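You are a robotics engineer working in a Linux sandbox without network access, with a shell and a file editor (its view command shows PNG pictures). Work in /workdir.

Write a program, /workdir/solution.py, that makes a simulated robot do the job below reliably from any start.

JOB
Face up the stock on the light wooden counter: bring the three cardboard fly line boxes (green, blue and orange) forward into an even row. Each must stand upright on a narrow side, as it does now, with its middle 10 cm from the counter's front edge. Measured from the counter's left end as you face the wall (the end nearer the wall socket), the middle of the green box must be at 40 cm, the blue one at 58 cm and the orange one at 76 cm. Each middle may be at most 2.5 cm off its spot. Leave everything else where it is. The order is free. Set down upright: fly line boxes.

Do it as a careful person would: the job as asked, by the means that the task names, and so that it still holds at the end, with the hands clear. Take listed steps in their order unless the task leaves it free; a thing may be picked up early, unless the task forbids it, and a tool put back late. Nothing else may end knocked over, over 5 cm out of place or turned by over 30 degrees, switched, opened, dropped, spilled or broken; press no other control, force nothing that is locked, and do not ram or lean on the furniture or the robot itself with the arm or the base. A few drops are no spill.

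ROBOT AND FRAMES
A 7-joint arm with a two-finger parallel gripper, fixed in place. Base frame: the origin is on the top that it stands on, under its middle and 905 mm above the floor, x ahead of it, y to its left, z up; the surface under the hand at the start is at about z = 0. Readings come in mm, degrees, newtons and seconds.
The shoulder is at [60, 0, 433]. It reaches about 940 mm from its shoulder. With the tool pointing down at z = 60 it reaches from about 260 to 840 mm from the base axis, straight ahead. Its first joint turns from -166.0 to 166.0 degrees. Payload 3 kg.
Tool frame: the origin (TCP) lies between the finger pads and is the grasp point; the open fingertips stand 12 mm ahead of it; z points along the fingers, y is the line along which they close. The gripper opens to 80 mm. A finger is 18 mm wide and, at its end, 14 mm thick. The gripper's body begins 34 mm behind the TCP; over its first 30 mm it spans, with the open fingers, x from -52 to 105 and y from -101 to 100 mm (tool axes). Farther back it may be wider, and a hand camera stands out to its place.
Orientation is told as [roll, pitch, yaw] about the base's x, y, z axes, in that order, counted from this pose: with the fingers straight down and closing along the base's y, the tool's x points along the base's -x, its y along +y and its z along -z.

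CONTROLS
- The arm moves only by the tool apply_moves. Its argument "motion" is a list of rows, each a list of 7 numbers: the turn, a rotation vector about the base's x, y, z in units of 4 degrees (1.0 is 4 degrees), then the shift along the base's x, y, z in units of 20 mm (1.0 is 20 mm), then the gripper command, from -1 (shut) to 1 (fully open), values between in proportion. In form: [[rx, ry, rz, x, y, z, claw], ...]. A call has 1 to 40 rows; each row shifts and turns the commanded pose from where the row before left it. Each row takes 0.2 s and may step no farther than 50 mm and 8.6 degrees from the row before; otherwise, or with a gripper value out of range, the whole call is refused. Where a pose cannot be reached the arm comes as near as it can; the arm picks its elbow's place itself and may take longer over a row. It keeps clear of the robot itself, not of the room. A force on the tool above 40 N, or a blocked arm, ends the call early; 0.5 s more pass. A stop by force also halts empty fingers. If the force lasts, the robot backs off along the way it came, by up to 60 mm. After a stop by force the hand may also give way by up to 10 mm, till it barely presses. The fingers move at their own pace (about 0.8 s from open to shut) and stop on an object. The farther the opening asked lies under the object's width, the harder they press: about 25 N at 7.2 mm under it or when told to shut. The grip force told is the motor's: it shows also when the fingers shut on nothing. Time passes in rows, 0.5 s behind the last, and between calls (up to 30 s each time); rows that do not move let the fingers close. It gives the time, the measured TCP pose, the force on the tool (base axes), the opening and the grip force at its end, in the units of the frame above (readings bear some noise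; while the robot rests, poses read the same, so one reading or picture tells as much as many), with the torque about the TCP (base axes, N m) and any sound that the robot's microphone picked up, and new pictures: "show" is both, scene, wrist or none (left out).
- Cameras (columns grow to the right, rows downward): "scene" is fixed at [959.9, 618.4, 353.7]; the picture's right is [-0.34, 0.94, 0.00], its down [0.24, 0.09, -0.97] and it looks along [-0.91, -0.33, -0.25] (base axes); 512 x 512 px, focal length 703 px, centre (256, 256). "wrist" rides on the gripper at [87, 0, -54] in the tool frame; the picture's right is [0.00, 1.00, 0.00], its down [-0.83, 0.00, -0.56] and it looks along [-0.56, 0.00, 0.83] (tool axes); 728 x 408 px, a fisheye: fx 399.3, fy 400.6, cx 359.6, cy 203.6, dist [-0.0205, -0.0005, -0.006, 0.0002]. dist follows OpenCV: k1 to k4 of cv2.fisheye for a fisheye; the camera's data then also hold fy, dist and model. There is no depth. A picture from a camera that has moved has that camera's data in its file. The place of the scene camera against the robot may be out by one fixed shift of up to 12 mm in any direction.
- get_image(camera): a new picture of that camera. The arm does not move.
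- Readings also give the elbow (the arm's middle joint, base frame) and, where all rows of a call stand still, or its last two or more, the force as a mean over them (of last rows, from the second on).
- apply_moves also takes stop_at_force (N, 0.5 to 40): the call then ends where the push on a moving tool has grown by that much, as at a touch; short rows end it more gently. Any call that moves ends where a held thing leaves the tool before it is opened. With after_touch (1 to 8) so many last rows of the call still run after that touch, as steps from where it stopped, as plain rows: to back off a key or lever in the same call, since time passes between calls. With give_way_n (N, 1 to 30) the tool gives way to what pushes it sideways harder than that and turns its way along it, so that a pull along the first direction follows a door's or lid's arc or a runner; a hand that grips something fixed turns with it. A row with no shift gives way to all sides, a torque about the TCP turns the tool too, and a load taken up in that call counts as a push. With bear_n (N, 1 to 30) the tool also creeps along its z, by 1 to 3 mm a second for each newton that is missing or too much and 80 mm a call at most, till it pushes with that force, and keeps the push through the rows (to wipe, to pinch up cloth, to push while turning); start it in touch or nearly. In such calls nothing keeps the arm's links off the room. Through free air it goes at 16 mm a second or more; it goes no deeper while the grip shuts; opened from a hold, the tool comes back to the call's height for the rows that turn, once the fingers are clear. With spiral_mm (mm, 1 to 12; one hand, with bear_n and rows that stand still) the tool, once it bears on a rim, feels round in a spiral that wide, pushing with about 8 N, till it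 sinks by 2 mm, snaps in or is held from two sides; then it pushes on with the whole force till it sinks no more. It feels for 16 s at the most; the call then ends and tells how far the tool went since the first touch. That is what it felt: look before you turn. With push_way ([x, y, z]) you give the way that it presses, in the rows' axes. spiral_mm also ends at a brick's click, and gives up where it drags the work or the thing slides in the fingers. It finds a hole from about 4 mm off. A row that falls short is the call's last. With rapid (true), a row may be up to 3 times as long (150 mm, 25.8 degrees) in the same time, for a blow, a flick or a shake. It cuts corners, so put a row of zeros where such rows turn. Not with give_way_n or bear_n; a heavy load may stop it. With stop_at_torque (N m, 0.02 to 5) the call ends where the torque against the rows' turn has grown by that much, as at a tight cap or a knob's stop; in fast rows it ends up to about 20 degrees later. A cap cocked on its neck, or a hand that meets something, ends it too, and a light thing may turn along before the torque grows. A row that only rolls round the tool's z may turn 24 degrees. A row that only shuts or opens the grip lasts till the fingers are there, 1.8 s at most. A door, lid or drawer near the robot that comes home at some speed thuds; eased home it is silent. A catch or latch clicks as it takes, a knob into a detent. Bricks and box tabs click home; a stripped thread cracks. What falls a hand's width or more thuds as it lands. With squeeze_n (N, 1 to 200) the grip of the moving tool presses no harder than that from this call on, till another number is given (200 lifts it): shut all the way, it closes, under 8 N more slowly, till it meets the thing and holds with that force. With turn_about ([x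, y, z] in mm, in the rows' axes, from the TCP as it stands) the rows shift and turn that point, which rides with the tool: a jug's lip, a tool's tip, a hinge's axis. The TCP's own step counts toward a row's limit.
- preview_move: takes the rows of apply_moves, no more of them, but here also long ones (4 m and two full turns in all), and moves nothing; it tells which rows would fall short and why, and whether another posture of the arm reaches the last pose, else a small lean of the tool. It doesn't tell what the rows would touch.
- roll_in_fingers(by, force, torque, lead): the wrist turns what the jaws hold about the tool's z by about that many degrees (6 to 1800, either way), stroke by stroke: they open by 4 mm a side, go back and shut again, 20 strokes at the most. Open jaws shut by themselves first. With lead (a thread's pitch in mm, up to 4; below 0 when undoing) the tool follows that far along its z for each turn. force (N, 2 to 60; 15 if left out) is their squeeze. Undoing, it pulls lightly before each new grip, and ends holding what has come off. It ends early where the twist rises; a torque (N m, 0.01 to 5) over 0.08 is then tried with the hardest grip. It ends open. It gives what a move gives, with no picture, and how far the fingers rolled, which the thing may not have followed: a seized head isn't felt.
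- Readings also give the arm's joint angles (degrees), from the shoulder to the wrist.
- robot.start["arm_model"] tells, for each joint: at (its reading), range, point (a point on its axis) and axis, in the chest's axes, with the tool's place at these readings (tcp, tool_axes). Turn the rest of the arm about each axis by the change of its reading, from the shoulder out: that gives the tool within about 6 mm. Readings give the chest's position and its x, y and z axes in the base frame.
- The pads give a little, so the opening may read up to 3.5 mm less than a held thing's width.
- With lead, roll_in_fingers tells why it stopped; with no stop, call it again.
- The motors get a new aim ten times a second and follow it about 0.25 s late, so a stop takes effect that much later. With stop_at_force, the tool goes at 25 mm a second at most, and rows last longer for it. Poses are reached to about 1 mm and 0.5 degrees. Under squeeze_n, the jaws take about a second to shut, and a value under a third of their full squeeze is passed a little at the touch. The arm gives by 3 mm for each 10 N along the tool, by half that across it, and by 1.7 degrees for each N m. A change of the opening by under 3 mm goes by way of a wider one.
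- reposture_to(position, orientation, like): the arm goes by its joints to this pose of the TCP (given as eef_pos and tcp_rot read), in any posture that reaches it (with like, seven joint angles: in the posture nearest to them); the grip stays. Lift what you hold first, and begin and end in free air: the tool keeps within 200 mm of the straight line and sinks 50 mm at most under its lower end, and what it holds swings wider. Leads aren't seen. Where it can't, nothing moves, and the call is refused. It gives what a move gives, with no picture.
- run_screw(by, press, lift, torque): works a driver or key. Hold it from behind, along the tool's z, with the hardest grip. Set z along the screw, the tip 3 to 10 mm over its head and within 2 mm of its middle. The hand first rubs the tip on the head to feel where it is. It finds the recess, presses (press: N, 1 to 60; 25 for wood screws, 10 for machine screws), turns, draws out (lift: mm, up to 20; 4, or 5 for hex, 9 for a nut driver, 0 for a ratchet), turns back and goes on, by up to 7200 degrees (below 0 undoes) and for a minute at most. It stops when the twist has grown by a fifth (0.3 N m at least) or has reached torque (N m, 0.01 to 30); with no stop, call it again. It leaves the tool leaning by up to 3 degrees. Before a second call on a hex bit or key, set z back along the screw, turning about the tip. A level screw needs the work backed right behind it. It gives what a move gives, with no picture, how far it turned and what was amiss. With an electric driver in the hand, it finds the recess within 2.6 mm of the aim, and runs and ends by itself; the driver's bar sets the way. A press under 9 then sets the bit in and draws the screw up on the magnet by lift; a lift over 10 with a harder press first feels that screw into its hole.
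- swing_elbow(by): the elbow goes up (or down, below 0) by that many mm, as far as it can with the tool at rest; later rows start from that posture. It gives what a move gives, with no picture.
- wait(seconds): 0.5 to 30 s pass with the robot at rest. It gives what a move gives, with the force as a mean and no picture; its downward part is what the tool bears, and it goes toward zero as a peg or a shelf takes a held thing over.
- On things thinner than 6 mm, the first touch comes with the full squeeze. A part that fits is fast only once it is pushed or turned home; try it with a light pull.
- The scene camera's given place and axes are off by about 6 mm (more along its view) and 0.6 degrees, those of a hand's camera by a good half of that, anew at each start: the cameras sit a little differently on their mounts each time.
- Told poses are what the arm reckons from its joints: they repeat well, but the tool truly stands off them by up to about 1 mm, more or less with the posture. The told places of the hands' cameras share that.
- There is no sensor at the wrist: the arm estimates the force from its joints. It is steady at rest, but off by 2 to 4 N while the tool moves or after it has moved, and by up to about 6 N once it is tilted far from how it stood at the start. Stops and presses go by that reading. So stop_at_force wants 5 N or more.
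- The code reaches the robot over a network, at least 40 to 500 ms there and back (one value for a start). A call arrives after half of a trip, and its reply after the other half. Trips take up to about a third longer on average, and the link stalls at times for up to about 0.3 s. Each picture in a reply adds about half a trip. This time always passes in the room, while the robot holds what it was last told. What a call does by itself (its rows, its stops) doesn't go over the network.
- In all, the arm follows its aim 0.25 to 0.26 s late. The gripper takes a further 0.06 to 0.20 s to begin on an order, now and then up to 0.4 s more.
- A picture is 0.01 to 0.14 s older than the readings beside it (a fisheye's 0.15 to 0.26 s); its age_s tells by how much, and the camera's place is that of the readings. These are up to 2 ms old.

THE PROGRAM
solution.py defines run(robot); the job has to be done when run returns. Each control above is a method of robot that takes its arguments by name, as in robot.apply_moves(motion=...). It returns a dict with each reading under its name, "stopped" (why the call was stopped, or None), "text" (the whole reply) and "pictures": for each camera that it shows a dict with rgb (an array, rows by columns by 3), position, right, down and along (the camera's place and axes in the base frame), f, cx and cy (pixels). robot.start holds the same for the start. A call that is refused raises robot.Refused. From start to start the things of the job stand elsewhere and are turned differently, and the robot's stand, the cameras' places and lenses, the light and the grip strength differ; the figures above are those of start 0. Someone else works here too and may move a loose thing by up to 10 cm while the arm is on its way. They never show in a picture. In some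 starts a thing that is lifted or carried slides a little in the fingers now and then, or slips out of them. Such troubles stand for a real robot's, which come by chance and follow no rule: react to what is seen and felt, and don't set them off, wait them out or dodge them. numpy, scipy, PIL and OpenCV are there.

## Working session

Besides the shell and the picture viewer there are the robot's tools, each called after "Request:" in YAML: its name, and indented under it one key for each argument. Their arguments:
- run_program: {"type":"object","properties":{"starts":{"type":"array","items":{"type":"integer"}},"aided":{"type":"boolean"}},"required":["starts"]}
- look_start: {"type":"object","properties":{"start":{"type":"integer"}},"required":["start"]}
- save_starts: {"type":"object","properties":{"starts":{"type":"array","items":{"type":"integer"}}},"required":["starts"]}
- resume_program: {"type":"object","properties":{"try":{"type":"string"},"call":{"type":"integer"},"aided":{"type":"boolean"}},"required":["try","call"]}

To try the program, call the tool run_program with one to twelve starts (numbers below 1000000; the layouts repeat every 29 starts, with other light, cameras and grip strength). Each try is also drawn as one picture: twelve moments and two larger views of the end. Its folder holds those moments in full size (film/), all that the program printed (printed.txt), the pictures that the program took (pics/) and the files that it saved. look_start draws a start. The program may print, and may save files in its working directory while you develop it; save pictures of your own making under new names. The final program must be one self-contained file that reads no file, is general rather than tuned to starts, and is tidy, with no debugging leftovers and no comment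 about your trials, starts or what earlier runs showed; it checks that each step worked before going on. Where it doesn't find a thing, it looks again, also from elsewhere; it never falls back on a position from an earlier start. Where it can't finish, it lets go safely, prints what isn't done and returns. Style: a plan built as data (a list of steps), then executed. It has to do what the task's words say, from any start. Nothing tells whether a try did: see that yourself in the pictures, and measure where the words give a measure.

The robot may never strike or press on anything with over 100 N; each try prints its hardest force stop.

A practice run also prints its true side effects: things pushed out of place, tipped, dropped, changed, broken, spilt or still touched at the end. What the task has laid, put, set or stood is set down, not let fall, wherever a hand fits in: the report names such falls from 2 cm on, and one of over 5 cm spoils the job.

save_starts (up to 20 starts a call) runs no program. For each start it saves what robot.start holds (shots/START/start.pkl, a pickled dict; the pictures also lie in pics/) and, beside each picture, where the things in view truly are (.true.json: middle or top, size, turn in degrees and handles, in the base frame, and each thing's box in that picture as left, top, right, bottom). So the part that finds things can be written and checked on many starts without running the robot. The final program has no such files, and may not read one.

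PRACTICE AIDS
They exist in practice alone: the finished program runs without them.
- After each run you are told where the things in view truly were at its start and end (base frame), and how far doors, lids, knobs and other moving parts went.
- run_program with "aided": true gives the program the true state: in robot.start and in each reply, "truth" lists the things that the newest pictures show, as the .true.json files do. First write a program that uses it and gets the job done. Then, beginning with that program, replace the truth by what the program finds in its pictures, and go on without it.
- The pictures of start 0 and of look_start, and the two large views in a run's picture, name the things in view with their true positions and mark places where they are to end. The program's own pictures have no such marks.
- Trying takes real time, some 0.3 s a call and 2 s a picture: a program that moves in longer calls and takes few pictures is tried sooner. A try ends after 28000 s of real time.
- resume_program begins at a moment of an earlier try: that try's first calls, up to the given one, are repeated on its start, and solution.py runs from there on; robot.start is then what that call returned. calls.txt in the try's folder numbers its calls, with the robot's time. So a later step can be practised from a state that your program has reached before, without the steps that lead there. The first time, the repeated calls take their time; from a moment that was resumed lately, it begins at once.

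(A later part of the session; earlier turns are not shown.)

View /workdir/pics/ov0.png

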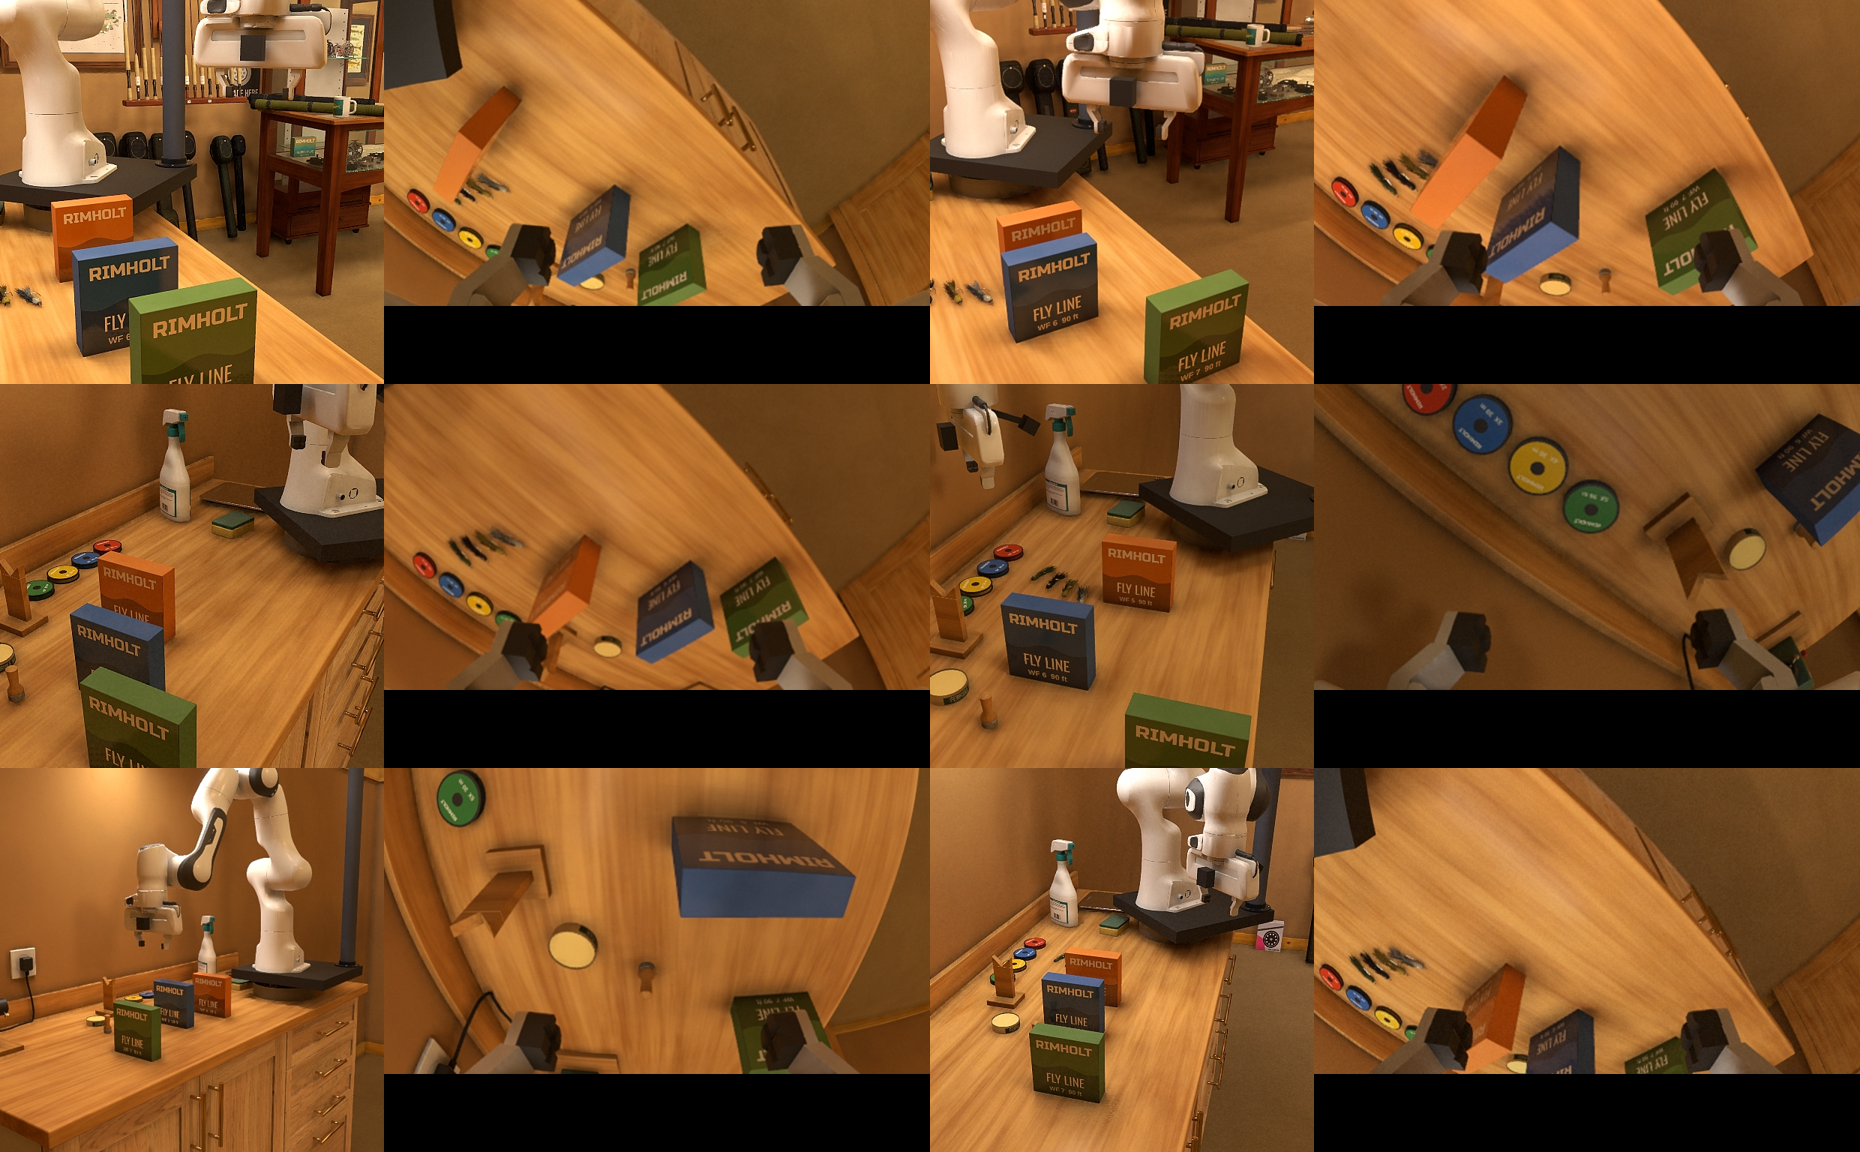

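View /workdir/pics/ov6.png

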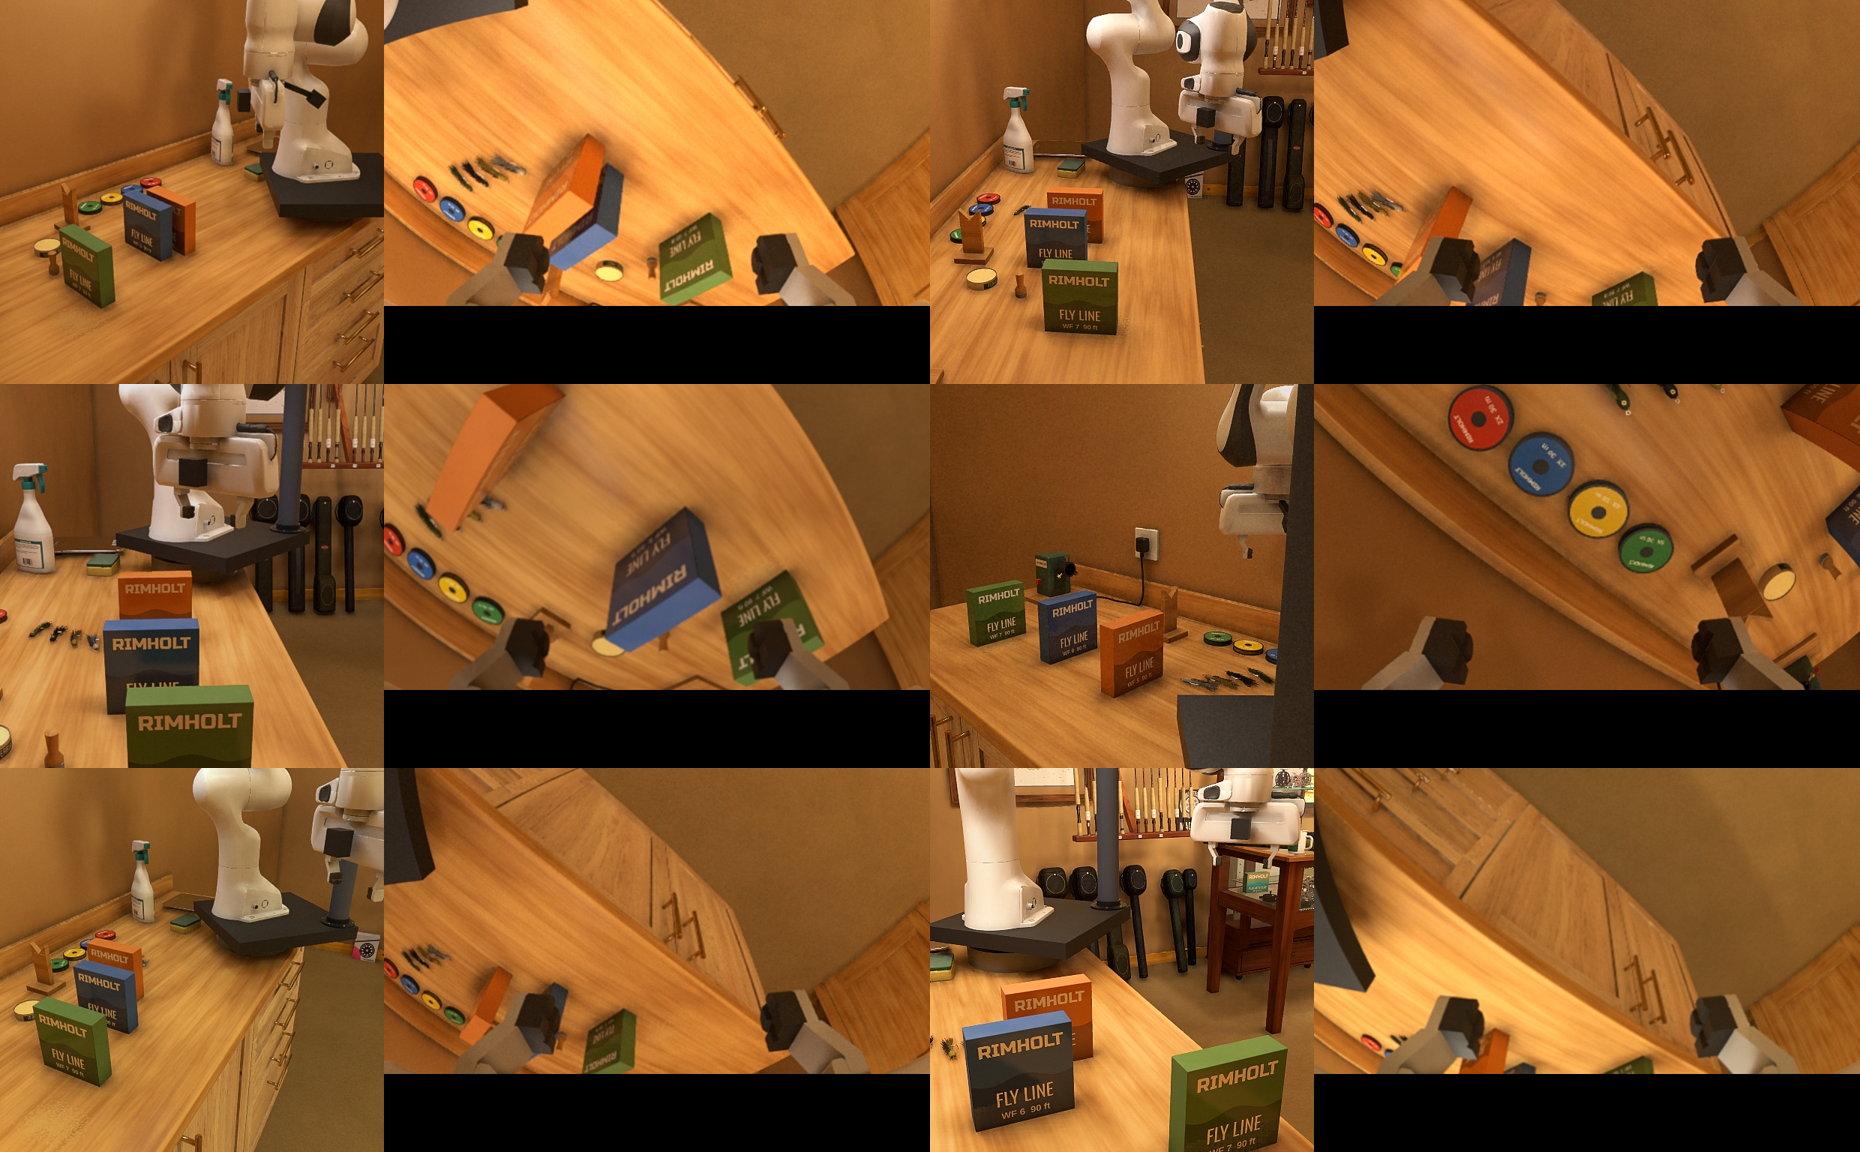

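View /workdir/pics/ov24.png

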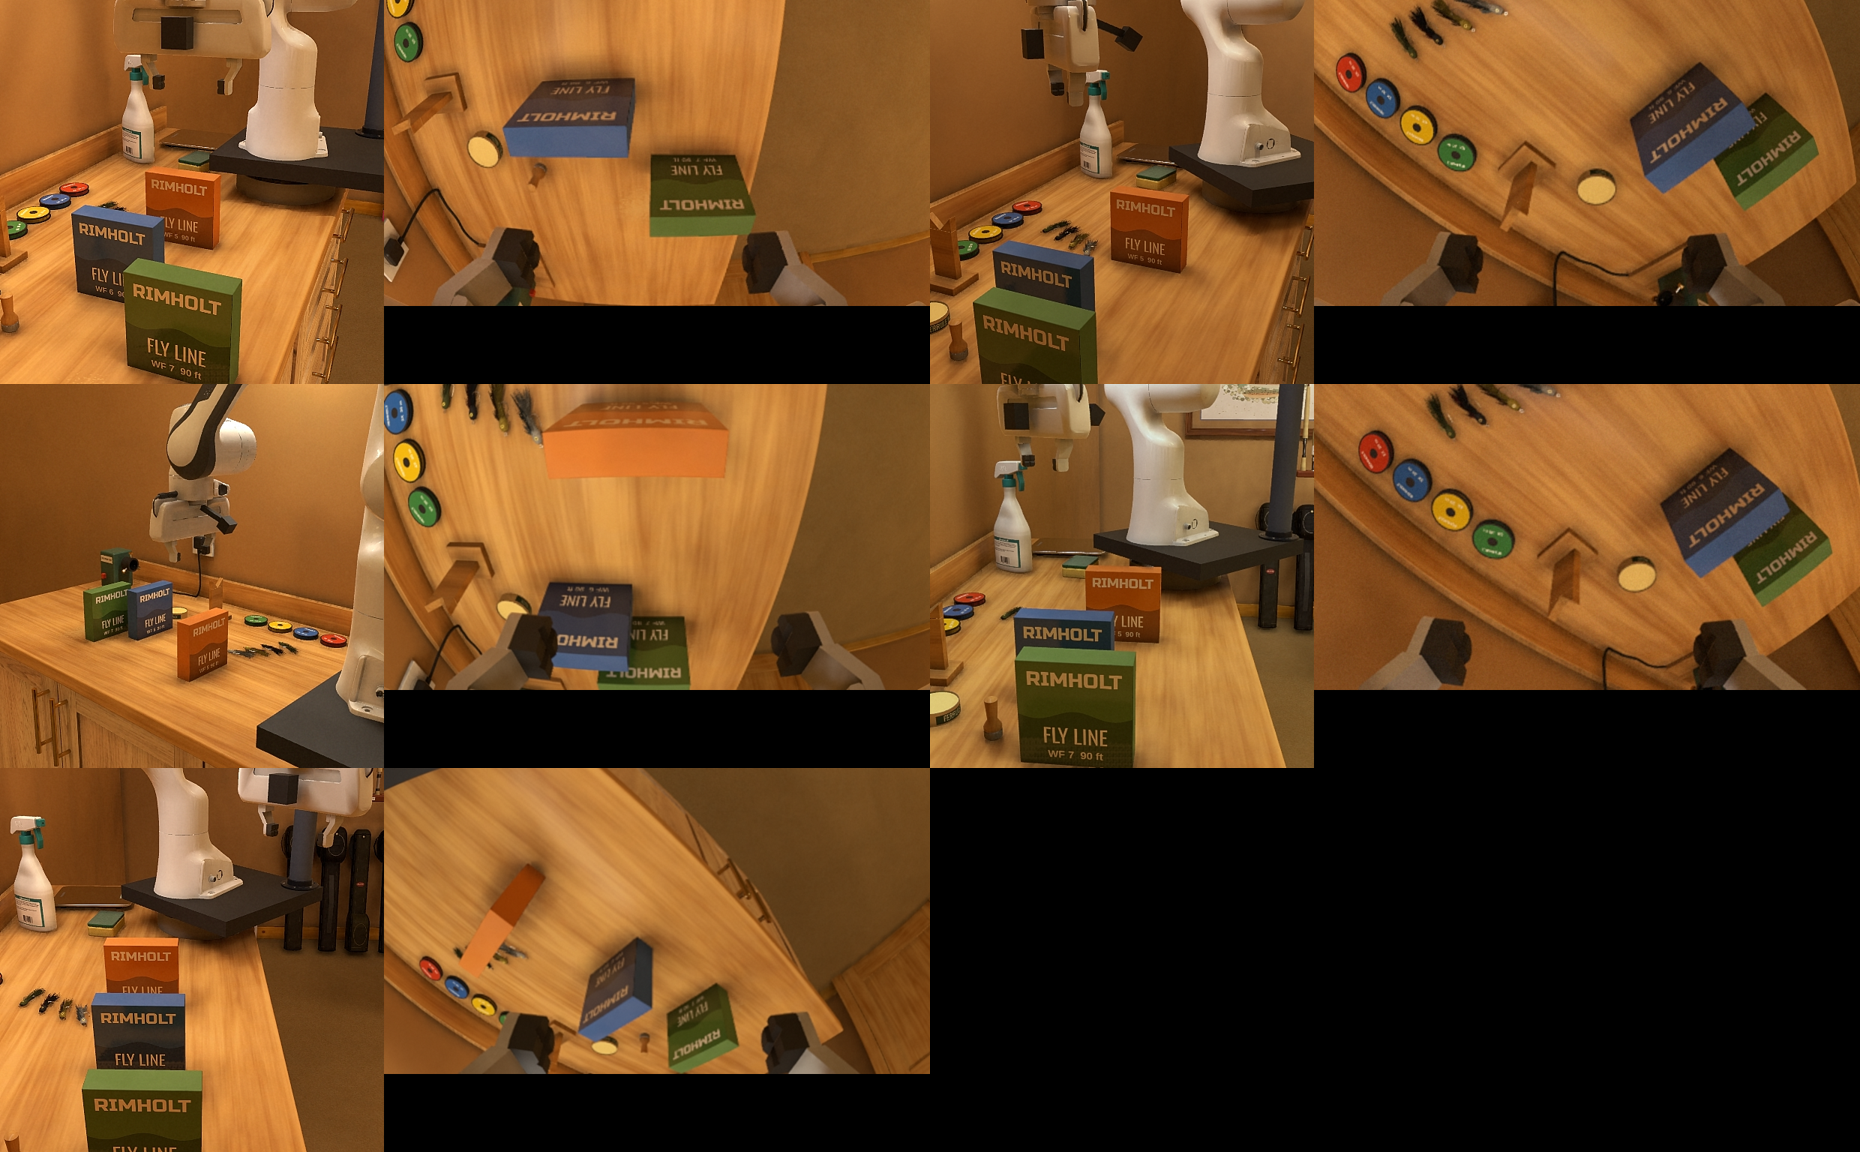

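```bash
cd /workdir; mkdir -p dev; cat > dev/truth.py <<'E'
import json,numpy as np
def truth(s):
    s%=29;T={}
    for c in('scene','wrist'):
        for t in json.load(open(f'/workdir/shots/{s}/pics/000_{c}.true.json'))['things']: T[t['name']]=t
    return T
E
cat > solution.py <<'E'
import numpy as np, pickle
from scipy.spatial.transform import Rotation as Rot
R0=np.diag([-1.,1,-1])
def pose(r): return np.array(r['eef_pos'],float), Rot.from_euler('xyz',r['tcp_rot'],degrees=True).as_matrix()@R0
def ori(yaw,lean=0): return Rot.from_euler('yz',[lean,yaw],degrees=True).as_matrix()@R0
class A:
    def __init__(s,robot): s.robot=robot; s.r=robot.start; s.shots=[]; s.T={}; s.tr(s.r)
    def tr(s,r):
        t=r.get('truth')
        if t:
            for x in (t['things'] if isinstance(t,dict) else t): s.T[x['name']]=x
    def go(s,p,R,claw=1,step=40,turn=7,**k):
        p0,Rc=pose(s.r); d=np.array(p)-p0; w=Rot.from_matrix(R@Rc.T).as_rotvec(degrees=True)
        n=int(max(1,np.ceil(np.linalg.norm(d)/step),np.ceil(np.linalg.norm(w)/turn)))
        s.r=s.robot.apply_moves(motion=[[*(w/n/4),*(d/n/20),claw]]*n+[[0]*6+[claw]],**k)
        q,Q=pose(s.r)
        print('go',np.round(p),'err',np.round(q-p,1),np.round(Rot.from_matrix(R@Q.T).as_rotvec(degrees=True),2),s.r['stopped'],s.r['joint angles'],s.r['force'],s.r['width'],s.r['t'])
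    def look(s,cam='wrist'):
        r=s.robot.get_image(camera=cam); s.tr(r); s.shots.append((r['pictures'][cam],s.r['eef_pos'],s.r['tcp_rot'],dict(s.T)))
        return r
def run(robot):
    a=A(robot)
    p,R=pose(a.r)
    a.go([p[0],p[1],380],R)
    h=np.radians(22)
    a.go([60+340*np.cos(h),340*np.sin(h),500],ori(22,10)); r=a.look(); print(r.keys()); print(r['text'])
    c=a.T['rigging counter']; th=c['yaw']-90; t=np.radians(th); L=np.array([np.cos(t),np.sin(t),0]); F=np.array([-L[1],L[0],0]); Z=np.array([0,0,1.])
    corner=np.array(c['top'])+740*L+270*F
    P=lambda l,f,z: corner-l*L-f*F+z*Z
    a.go(P(560,250,500),ori(th,0)); a.look()
    a.go(P(380,150,380),ori(th,-5)); a.look()
    a.go(P(450,280,380),ori(th+90,20)); a.look(); a.look('scene')
    a.go(P(680,280,380),ori(th+90,20)); a.look()
    for n in('5','6','7'):
        b=np.array(a.T[f'WF {n} fly line box']['centre']); b[2]=200
        a.go(b,ori(th+90)); a.look()
    pickle.dump(a.shots,open('shots.pkl','wb'))
E
```

```text
(no output)
```

Request:
run_program:
  starts: [6,4]
  aided: true

```text
start 6: the program ran to its end; ended at 20 s after 18 calls; force stops 0; side effects: none; picture: runs/004_start6/film.png
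truly, at the start (base frame, mm): WF 5 fly line box middle [395.0, 218.0, 63.0], turned 135.0 degrees; rigging counter top [361.0, 134.0, 0.0], turned 135.0 degrees; WF 6 fly line box middle [448.0, 243.0, 63.0], turned 135.0 degrees; WF 7 fly line box middle [554.0, 412.0, 63.0], turned 135.0 degrees; streamer fly middle [396.0, 107.0, 5.0], turned -119.0 degrees
truly, at the end (base frame, mm): WF 5 fly line box middle [395.0, 218.0, 63.0], turned 135.0 degrees; WF 6 fly line box middle [448.0, 243.0, 63.0], turned 135.0 degrees; WF 7 fly line box middle [554.0, 412.0, 63.0], turned 135.0 degrees; felt dauber middle [639.0, 342.0, 27.0], turned 135.0 degrees; ferrule wax tin middle [675.0, 250.0, 8.0], turned -135.0 degrees; notched rod rest middle [639.0, 144.0, 58.0], turned 135.0 degrees; rod turner middle [926.0, 431.0, 68.0], turned 135.0 degrees; streamer fly middle [407.0, 68.0, 5.0], turned -131.0 degrees; tippet spool middle [613.0, 36.0, 6.0], turned -104.0 degrees
truly, parts that move: first chuck thumbscrew turns from 0 (shut) to 3600 (open) degrees: 0 at the start, 0 to 0 on the way, 0 at the end; turner chuck turns from 0 (shut) to 360 (open) degrees: 0 at the start, 0 to 0 on the way, 0 at the end; third chuck thumbscrew turns from 0 (shut) to 3600 (open) degrees: -0 at the start, -0 to -0 on the way, -0 at the end
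go [214. 341. 380.] err [-0.4 -0.6  0.4] [-0.   0.1 -0. ] None [64.0, -27.2, 1.7, 154.1, 0.9, 53.1, 65.0] [1.7, -0.8, -2.6] 80.1 1.2
go [375. 127. 500.] err [-0.   0.1 -0.3] [-0.18 -0.07  0.23] None [55.0, -37.5, -26.5, 138.2, -13.3, 86.5, 15.0] [-0.5, -0.6, 0.9] 80.1 3.6
dict_keys(['stopped', 'text', 'taken', 'truth', 'pictures'])
taken
go [474. 275. 500.] err [0.4 0.8 0.9] [ 0.35  0.07 -0.4 ] None [67.4, -12.8, -31.0, 120.4, -7.3, 71.0, -6.0] [-0.6, -0.6, -1.5] 80.1 5.6
go [531. 473. 380.] err [-0.   0.5 -0.2] [ 0.14 -0.    0.21] None [69.1, 22.9, -27.2, 99.1, 12.4, 55.9, -7.1] [0.2, -0.7, -0.3] 80.1 7.9
go [573. 332. 380.] err [-0.8  0.7 -0.1] [-0.01 -0.41 -0.1 ] None [58.2, 13.5, -21.9, 111.4, -17.8, 54.7, -88.0] [-1.9, -0.1, -1.2] 80.1 11.7
go [410. 169. 380.] err [ 0.5 -0.3 -0.4] [-0.34  0.2   0.36] None [57.2, -28.1, -24.4, 153.6, -38.6, 55.1, -76.1] [-0.6, 0.9, 0.9] 80.1 14.0
go [395. 218. 200.] err [0.  0.  0.5] [ 0.21  0.21 -0.3 ] None [67.9, 5.2, -33.0, 156.2, 7.6, 19.6, -107.5] [-0.2, 0.3, -0.3] 80.1 16.0
go [448. 243. 200.] err [ 0.   0.9 -0.5] [ 0.   -0.28 -0.1 ] None [63.3, 13.2, -28.8, 144.9, 15.8, 24.6, -114.3] [0.9, 0.0, 0.0] 80.1 17.4
go [554. 412. 200.] err [-0.7 -1.2 -0.1] [-0.07 -0.21 -0.  ] None [60.3, 36.4, -22.0, 105.7, 19.7, 41.8, -107.7] [-0.5, -0.8, -0.4] 80.1 19.4

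start 4: the program ran to its end; ended at 23 s after 18 calls; force stops 0; side effects: none; picture: runs/004_start4/film.png
truly, at the start (base frame, mm): WF 5 fly line box middle [380.0, -48.0, 63.0], turned 90.0 degrees; rigging counter top [400.0, -110.0, 0.0], turned 90.0 degrees; WF 6 fly line box middle [538.0, -70.0, 63.0], turned 90.0 degrees; WF 7 fly line box middle [794.0, 29.0, 63.0], turned 90.0 degrees; notched rod rest middle [575.0, -300.0, 58.0], turned 90.0 degrees; felt dauber middle [715.0, -160.0, 27.0], turned 90.0 degrees; ferrule wax tin middle [675.0, -250.0, 8.0], turned -180.0 degrees; streamer fly middle [377.0, -154.0, 5.0], turned -164.0 degrees; streamer fly middle [357.0, -190.0, 5.0], turned -176.0 degrees; tippet spool middle [480.0, -358.0, 6.0], turned -149.0 degrees; streamer fly middle [337.0, -225.0, 5.0], turned 172.0 degrees; streamer fly middle [317.0, -261.0, 5.0], turned 160.0 degrees; tippet spool middle [405.0, -362.0, 6.0], turned -166.0 degrees; rod turner plug middle [780.0, -438.0, 175.0], turned -180.0 degrees; tippet spool middle [330.0, -366.0, 6.0], turned 177.0 degrees; tippet spool middle [255.0, -370.0, 6.0], turned 160.0 degrees
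truly, at the end (base frame, mm): WF 5 fly line box middle [380.0, -48.0, 63.0], turned 90.0 degrees; WF 6 fly line box middle [538.0, -70.0, 63.0], turned 90.0 degrees; WF 7 fly line box middle [794.0, 29.0, 63.0], turned 90.0 degrees; felt dauber middle [715.0, -160.0, 27.0], turned 90.0 degrees; third chuck thumbscrew middle [954.0, -268.0, 82.0], turned to -0.0 degrees (shut 0.0, open 3600.0); ferrule wax tin middle [675.0, -250.0, 8.0], turned -180.0 degrees; turner chuck middle [964.0, -300.0, 100.0], turned to 0.0 degrees (shut 0.0, open 360.0); rod turner middle [1010.0, -300.0, 68.0], turned 90.0 degrees; notched rod rest middle [575.0, -300.0, 58.0], turned 90.0 degrees
truly, parts that move: first chuck thumbscrew turns from 0 (shut) to 3600 (open) degrees: 0 at the start, 0 to 0 on the way, 0 at the end; third chuck thumbscrew turns from 0 (shut) to 3600 (open) degrees: -0 at the start, -0 to -0 on the way, -0 at the end; turner chuck turns from 0 (shut) to 360 (open) degrees: 0 at the start, 0 to 0 on the way, 0 at the end
go [ 540. -146.  380.] err [-0.4 -0.3  0.1] [0. 0. 0.] None [-15.4, -4.3, -1.5, 131.7, -0.2, 52.7, -16.8] [-0.8, -0.5, 1.2] 79.9 1.6
go [375. 127. 500.] err [-0.1  0.2 -0.6] [ 0.04 -0.09 -0.1 ] None [3.3, -34.2, 15.3, 138.5, 7.3, 85.0, -8.2] [0.1, -1.5, 1.2] 79.9 4.2
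dict_keys(['stopped', 'text', 'taken', 'truth', 'pictures'])
taken
go [580. -90. 500.] err [-0.2 -0.5  0.9] [ 0.  -0.2  0. ] None [-11.3, -5.7, 1.4, 114.8, 0.1, 71.1, -9.9] [-0.5, -0.6, 1.6] 79.9 6.9
go [760.  10. 380.] err [0.8 0.8 0.3] [0.  0.3 0. ] None [-3.6, 26.5, 5.4, 90.6, -3.0, 57.8, 2.6] [-1.0, -0.4, 3.0] 79.9 9.2
go [ 690. -120.  380.] err [-1.   0.9 -0.1] [-0.1  0.   0.2] None [-13.9, 17.9, 8.8, 103.7, -26.4, 59.5, -81.6] [-1.2, -0.2, 1.9] 79.9 13.1
go [ 460. -120.  380.] err [-0.4 -0.4 -0.3] [0.3  0.09 0.17] None [-18.8, -20.4, 8.2, 149.9, -23.1, 48.6, -85.8] [-2.1, -0.9, 1.2] 79.9 15.6
go [380. -48. 200.] err [-0.5  0.  -0.5] [-0.2 -0.  -0.2] None [-7.3, -5.1, -1.2, 169.8, 0.3, 15.5, -99.0] [0.5, -0.6, 1.9] 79.9 17.9
go [538. -70. 200.] err [ 1.1 -0.1  0.6] [ 0.1 -0.1 -0.1] None [-7.1, 14.2, -1.2, 140.4, 0.4, 25.5, -98.7] [-0.9, 0.5, 2.3] 79.9 20.0
go [794.  29. 200.] err [-0.9  0.6 -0.2] [ 0.2 -0.1 -0.2] None [1.1, 49.0, 1.7, 79.0, -1.9, 52.1, -86.8] [-1.2, -0.8, 0.6] 79.9 22.5
```

```bash
cd /workdir; ls runs/004_start6 runs/004_start6/pics; cat > dev/mont.py <<'E'
import sys,glob
from PIL import Image
def mont(files,out,cols=2,w=728,h=408):
    rows=(len(files)+cols-1)//cols
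    W=Image.new('RGB',(w*cols,h*rows))
    for i,f in enumerate(files):
        im=Image.open(f) if isinstance(f,str) else Image.fromarray(f)
        s=min(w/im.width,h/im.height); W.paste(im.resize((int(im.width*s),int(im.height*s)),Image.LANCZOS),((i%cols)*w,(i//cols)*h))
    W.save(out)
if __name__=='__main__': mont(sys.argv[2:],sys.argv[1])
E
python3 dev/mont.py pics/m.png runs/004_start6/pics/*wrist.png; python3 dev/mont.py pics/m2.png runs/004_start4/pics/*wrist.png
```

```text
runs/004_start6:
calls.txt
film
film.png
pics
printed.txt
shots.pkl
solution.py

runs/004_start6/pics:
000_scene.json
000_scene.png
000_wrist.json
000_wrist.png
003_wrist.json
003_wrist.png
006_wrist.json
006_wrist.png
008_wrist.json
008_wrist.png
011_wrist.json
011_wrist.png
012_scene.json
012_scene.png
014_wrist.json
014_wrist.png
016_wrist.json
016_wrist.png
019_wrist.json
019_wrist.png
021_wrist.json
021_wrist.png
```

View /workdir/pics/m.png

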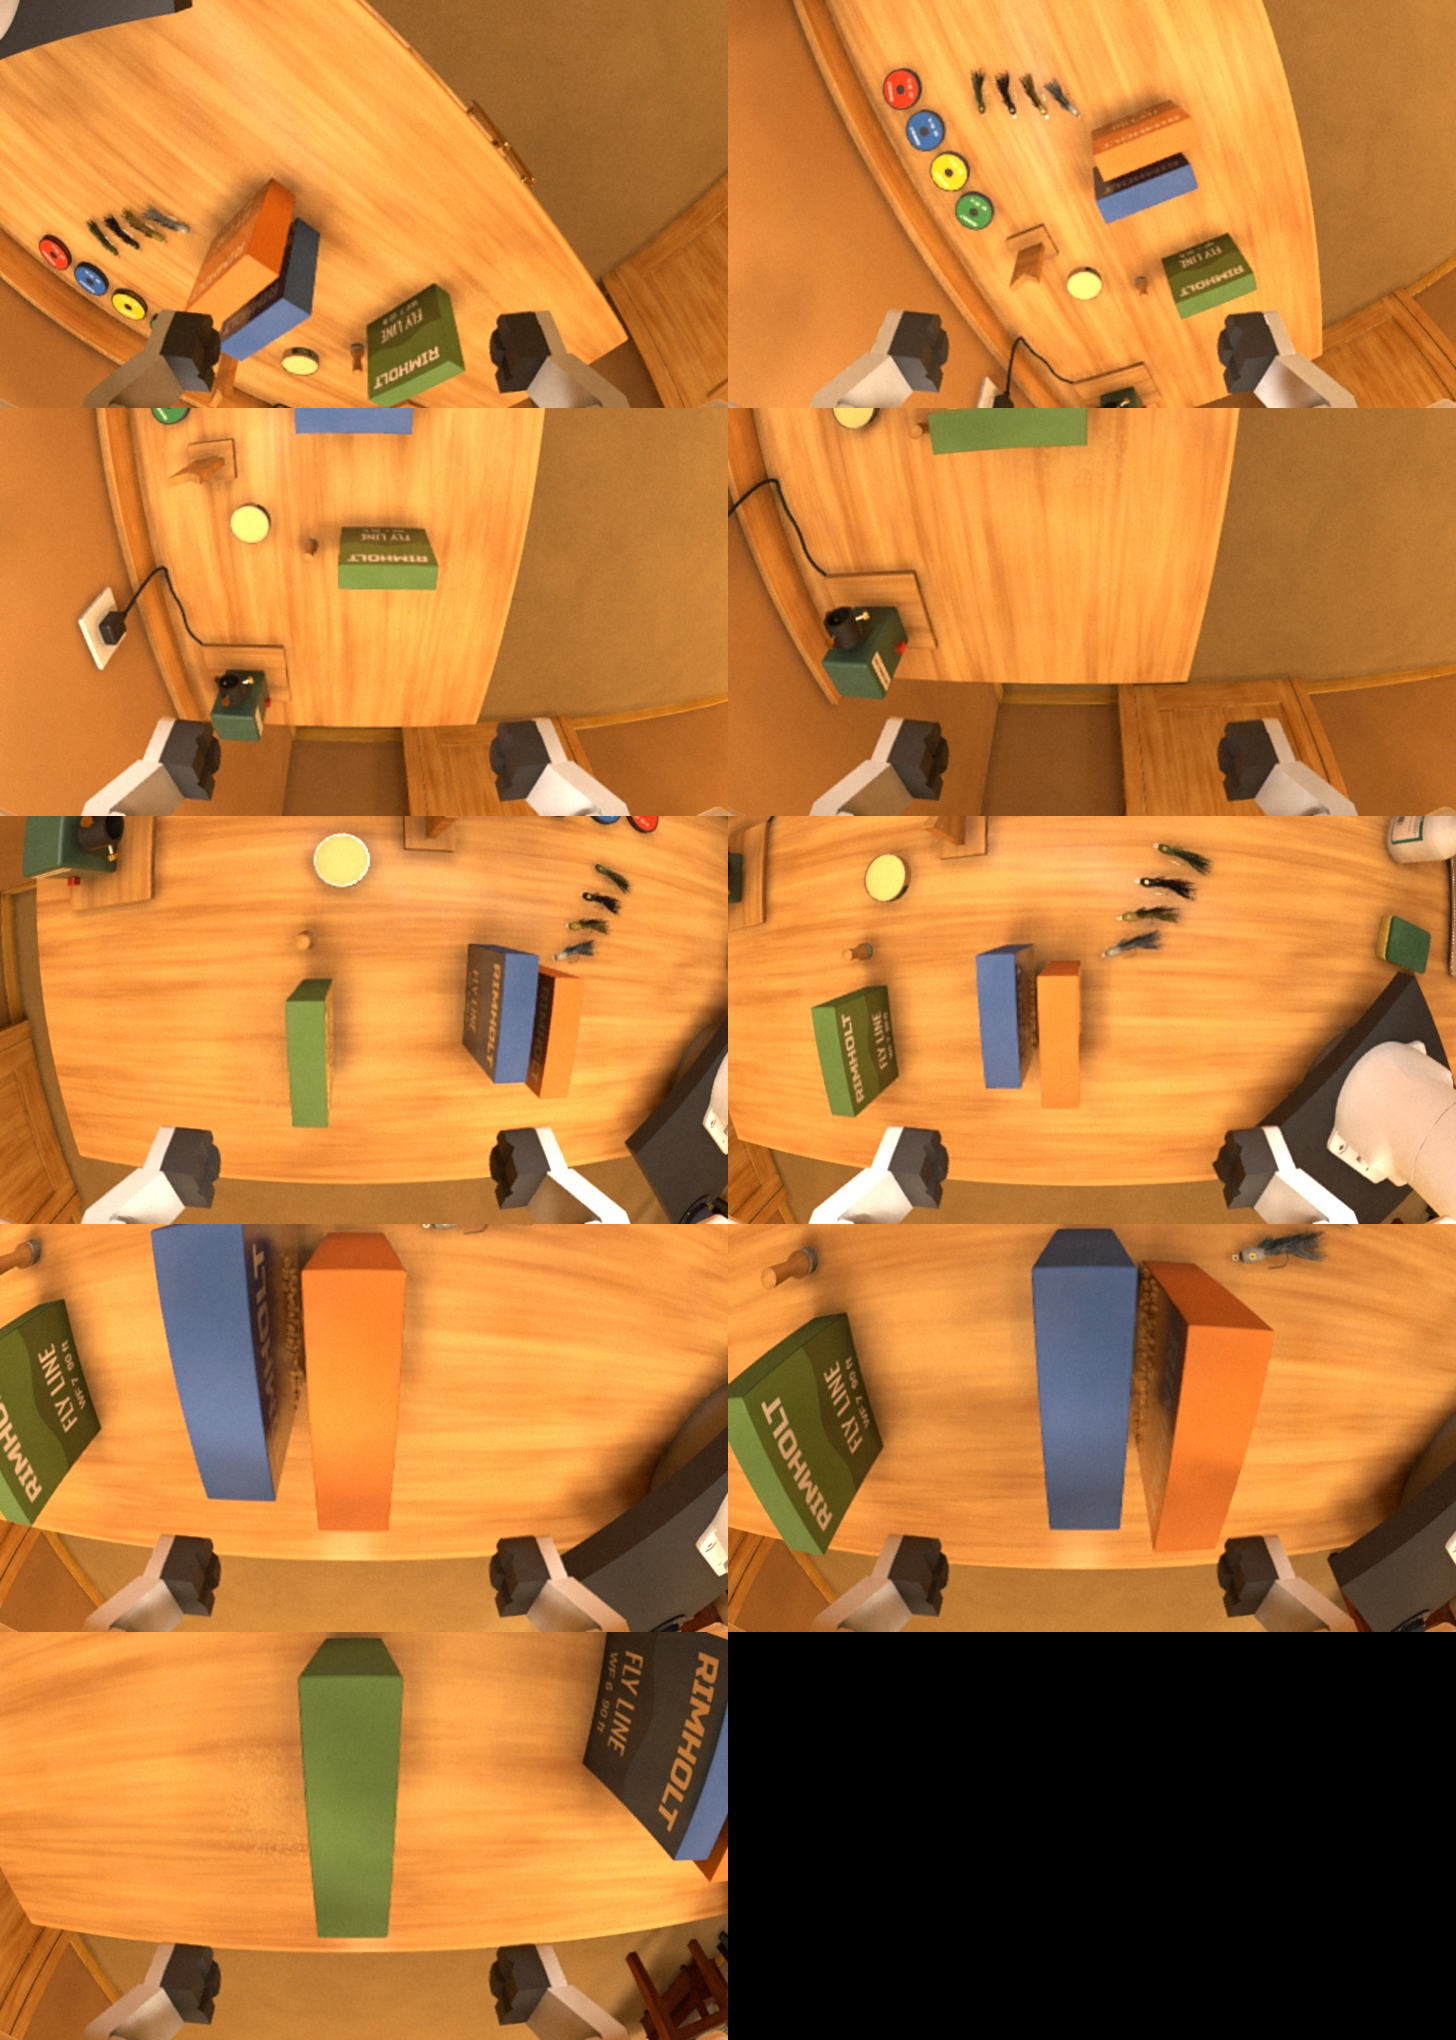

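View /workdir/pics/m2.png

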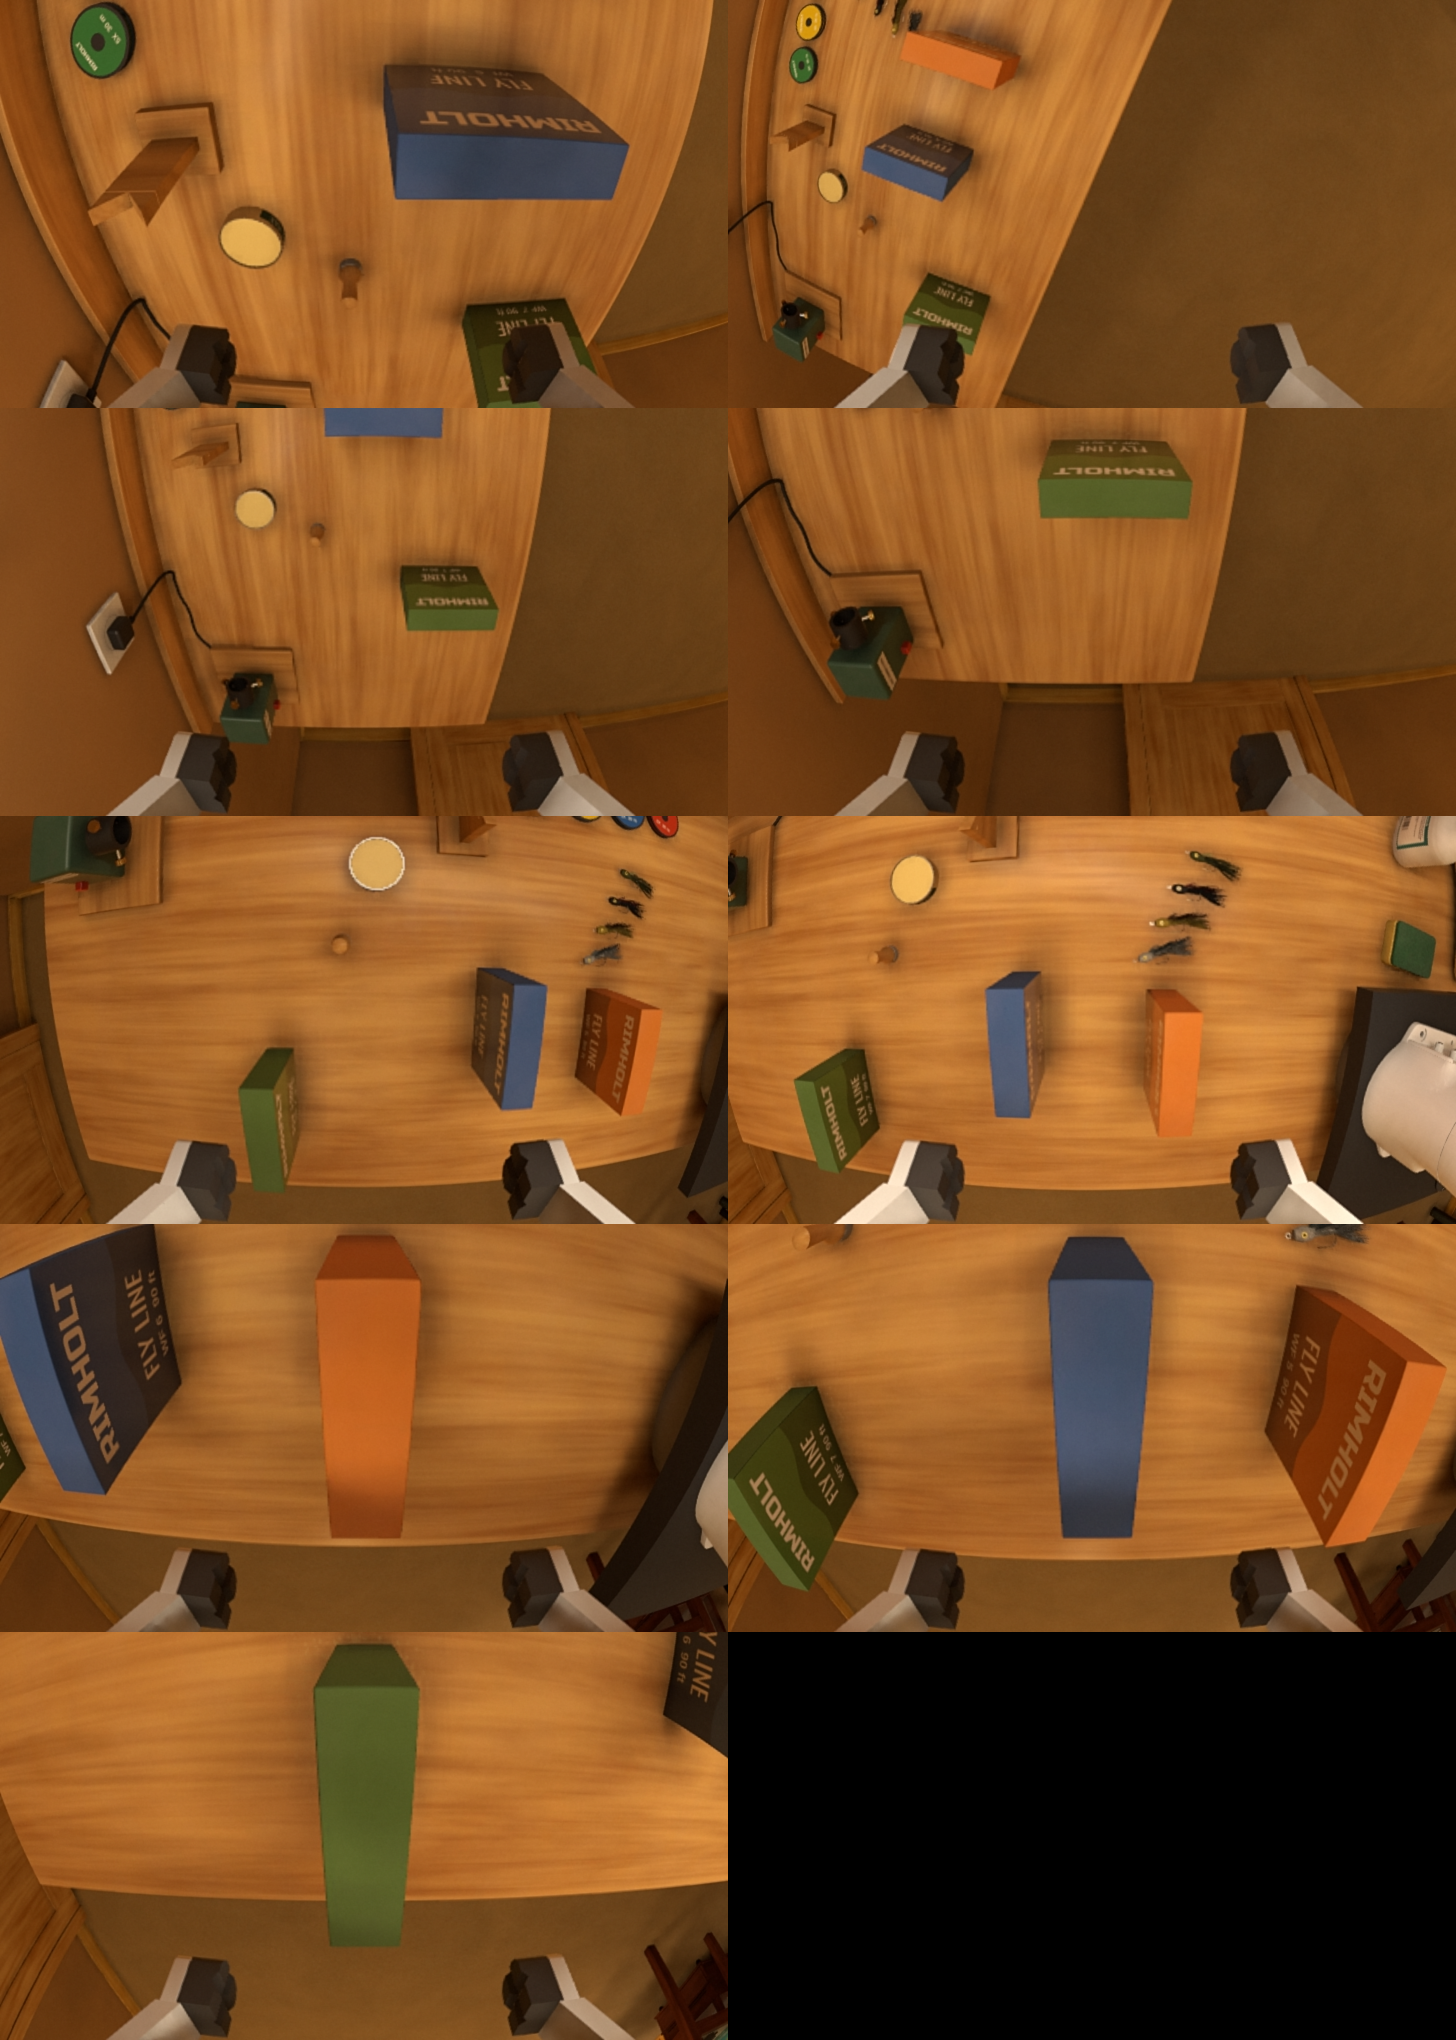

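```bash
cd /workdir; cat > dev/geo.py <<'E'
import pickle,numpy as np,cv2
from PIL import Image
def proj(c,P):
    M=np.array([c['right'],c['down'],c['along']]); q=(P-c['position'])@M.T
    if 'dist' in c:
        r=np.hypot(q[...,0],q[...,1])+1e-9; t=np.arctan2(r,q[...,2]); k=c['dist']; td=t*(1+k[0]*t**2+k[1]*t**4+k[2]*t**6+k[3]*t**8)
        return np.stack([c['cx']+c['f']*td*q[...,0]/r,c['cy']+c['fy']*td*q[...,1]/r],-1)
    return np.stack([c['cx']+c['f']*q[...,0]/q[...,2],c['cy']+c['f']*q[...,1]/q[...,2]],-1)
def samp(c,P):
    uv=proj(c,P).astype(np.float32); return cv2.remap(c['rgb'],uv[...,0],uv[...,1],cv2.INTER_CUBIC)
if __name__=='__main__':
    d=pickle.load(open('shots/0/start.pkl','rb')); p=np.array(d['eef_pos'])
    y,z=np.meshgrid(np.arange(-80,80,.25),np.arange(50,-25,-.25))
    ims=[]
    for c,x in((d['pictures']['scene'],9),(d['pictures']['wrist'],-9)):
        im=samp(c,p+np.stack([y*0+x,y,z],-1)); im[::40,::4]=255; im[::4,::40]=255; ims.append(im)
    A=np.vstack(ims)
    ims=[]
    for s in (6,4):
        S=pickle.load(open(f'runs/004_start{s}/shots.pkl','rb'))
        x,y=np.meshgrid(np.arange(0,400,4/3),np.arange(200,-200,-4/3))
        im=samp(S[5][0],np.stack([x,y,x*0+100],-1)); im[::75,::4]=255; im[::4,::75]=255; ims.append(im)
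    Image.fromarray(np.hstack([A,np.vstack(ims)])).save('pics/m.png')
E
python3 dev/geo.py
```

```text
(no output)
```

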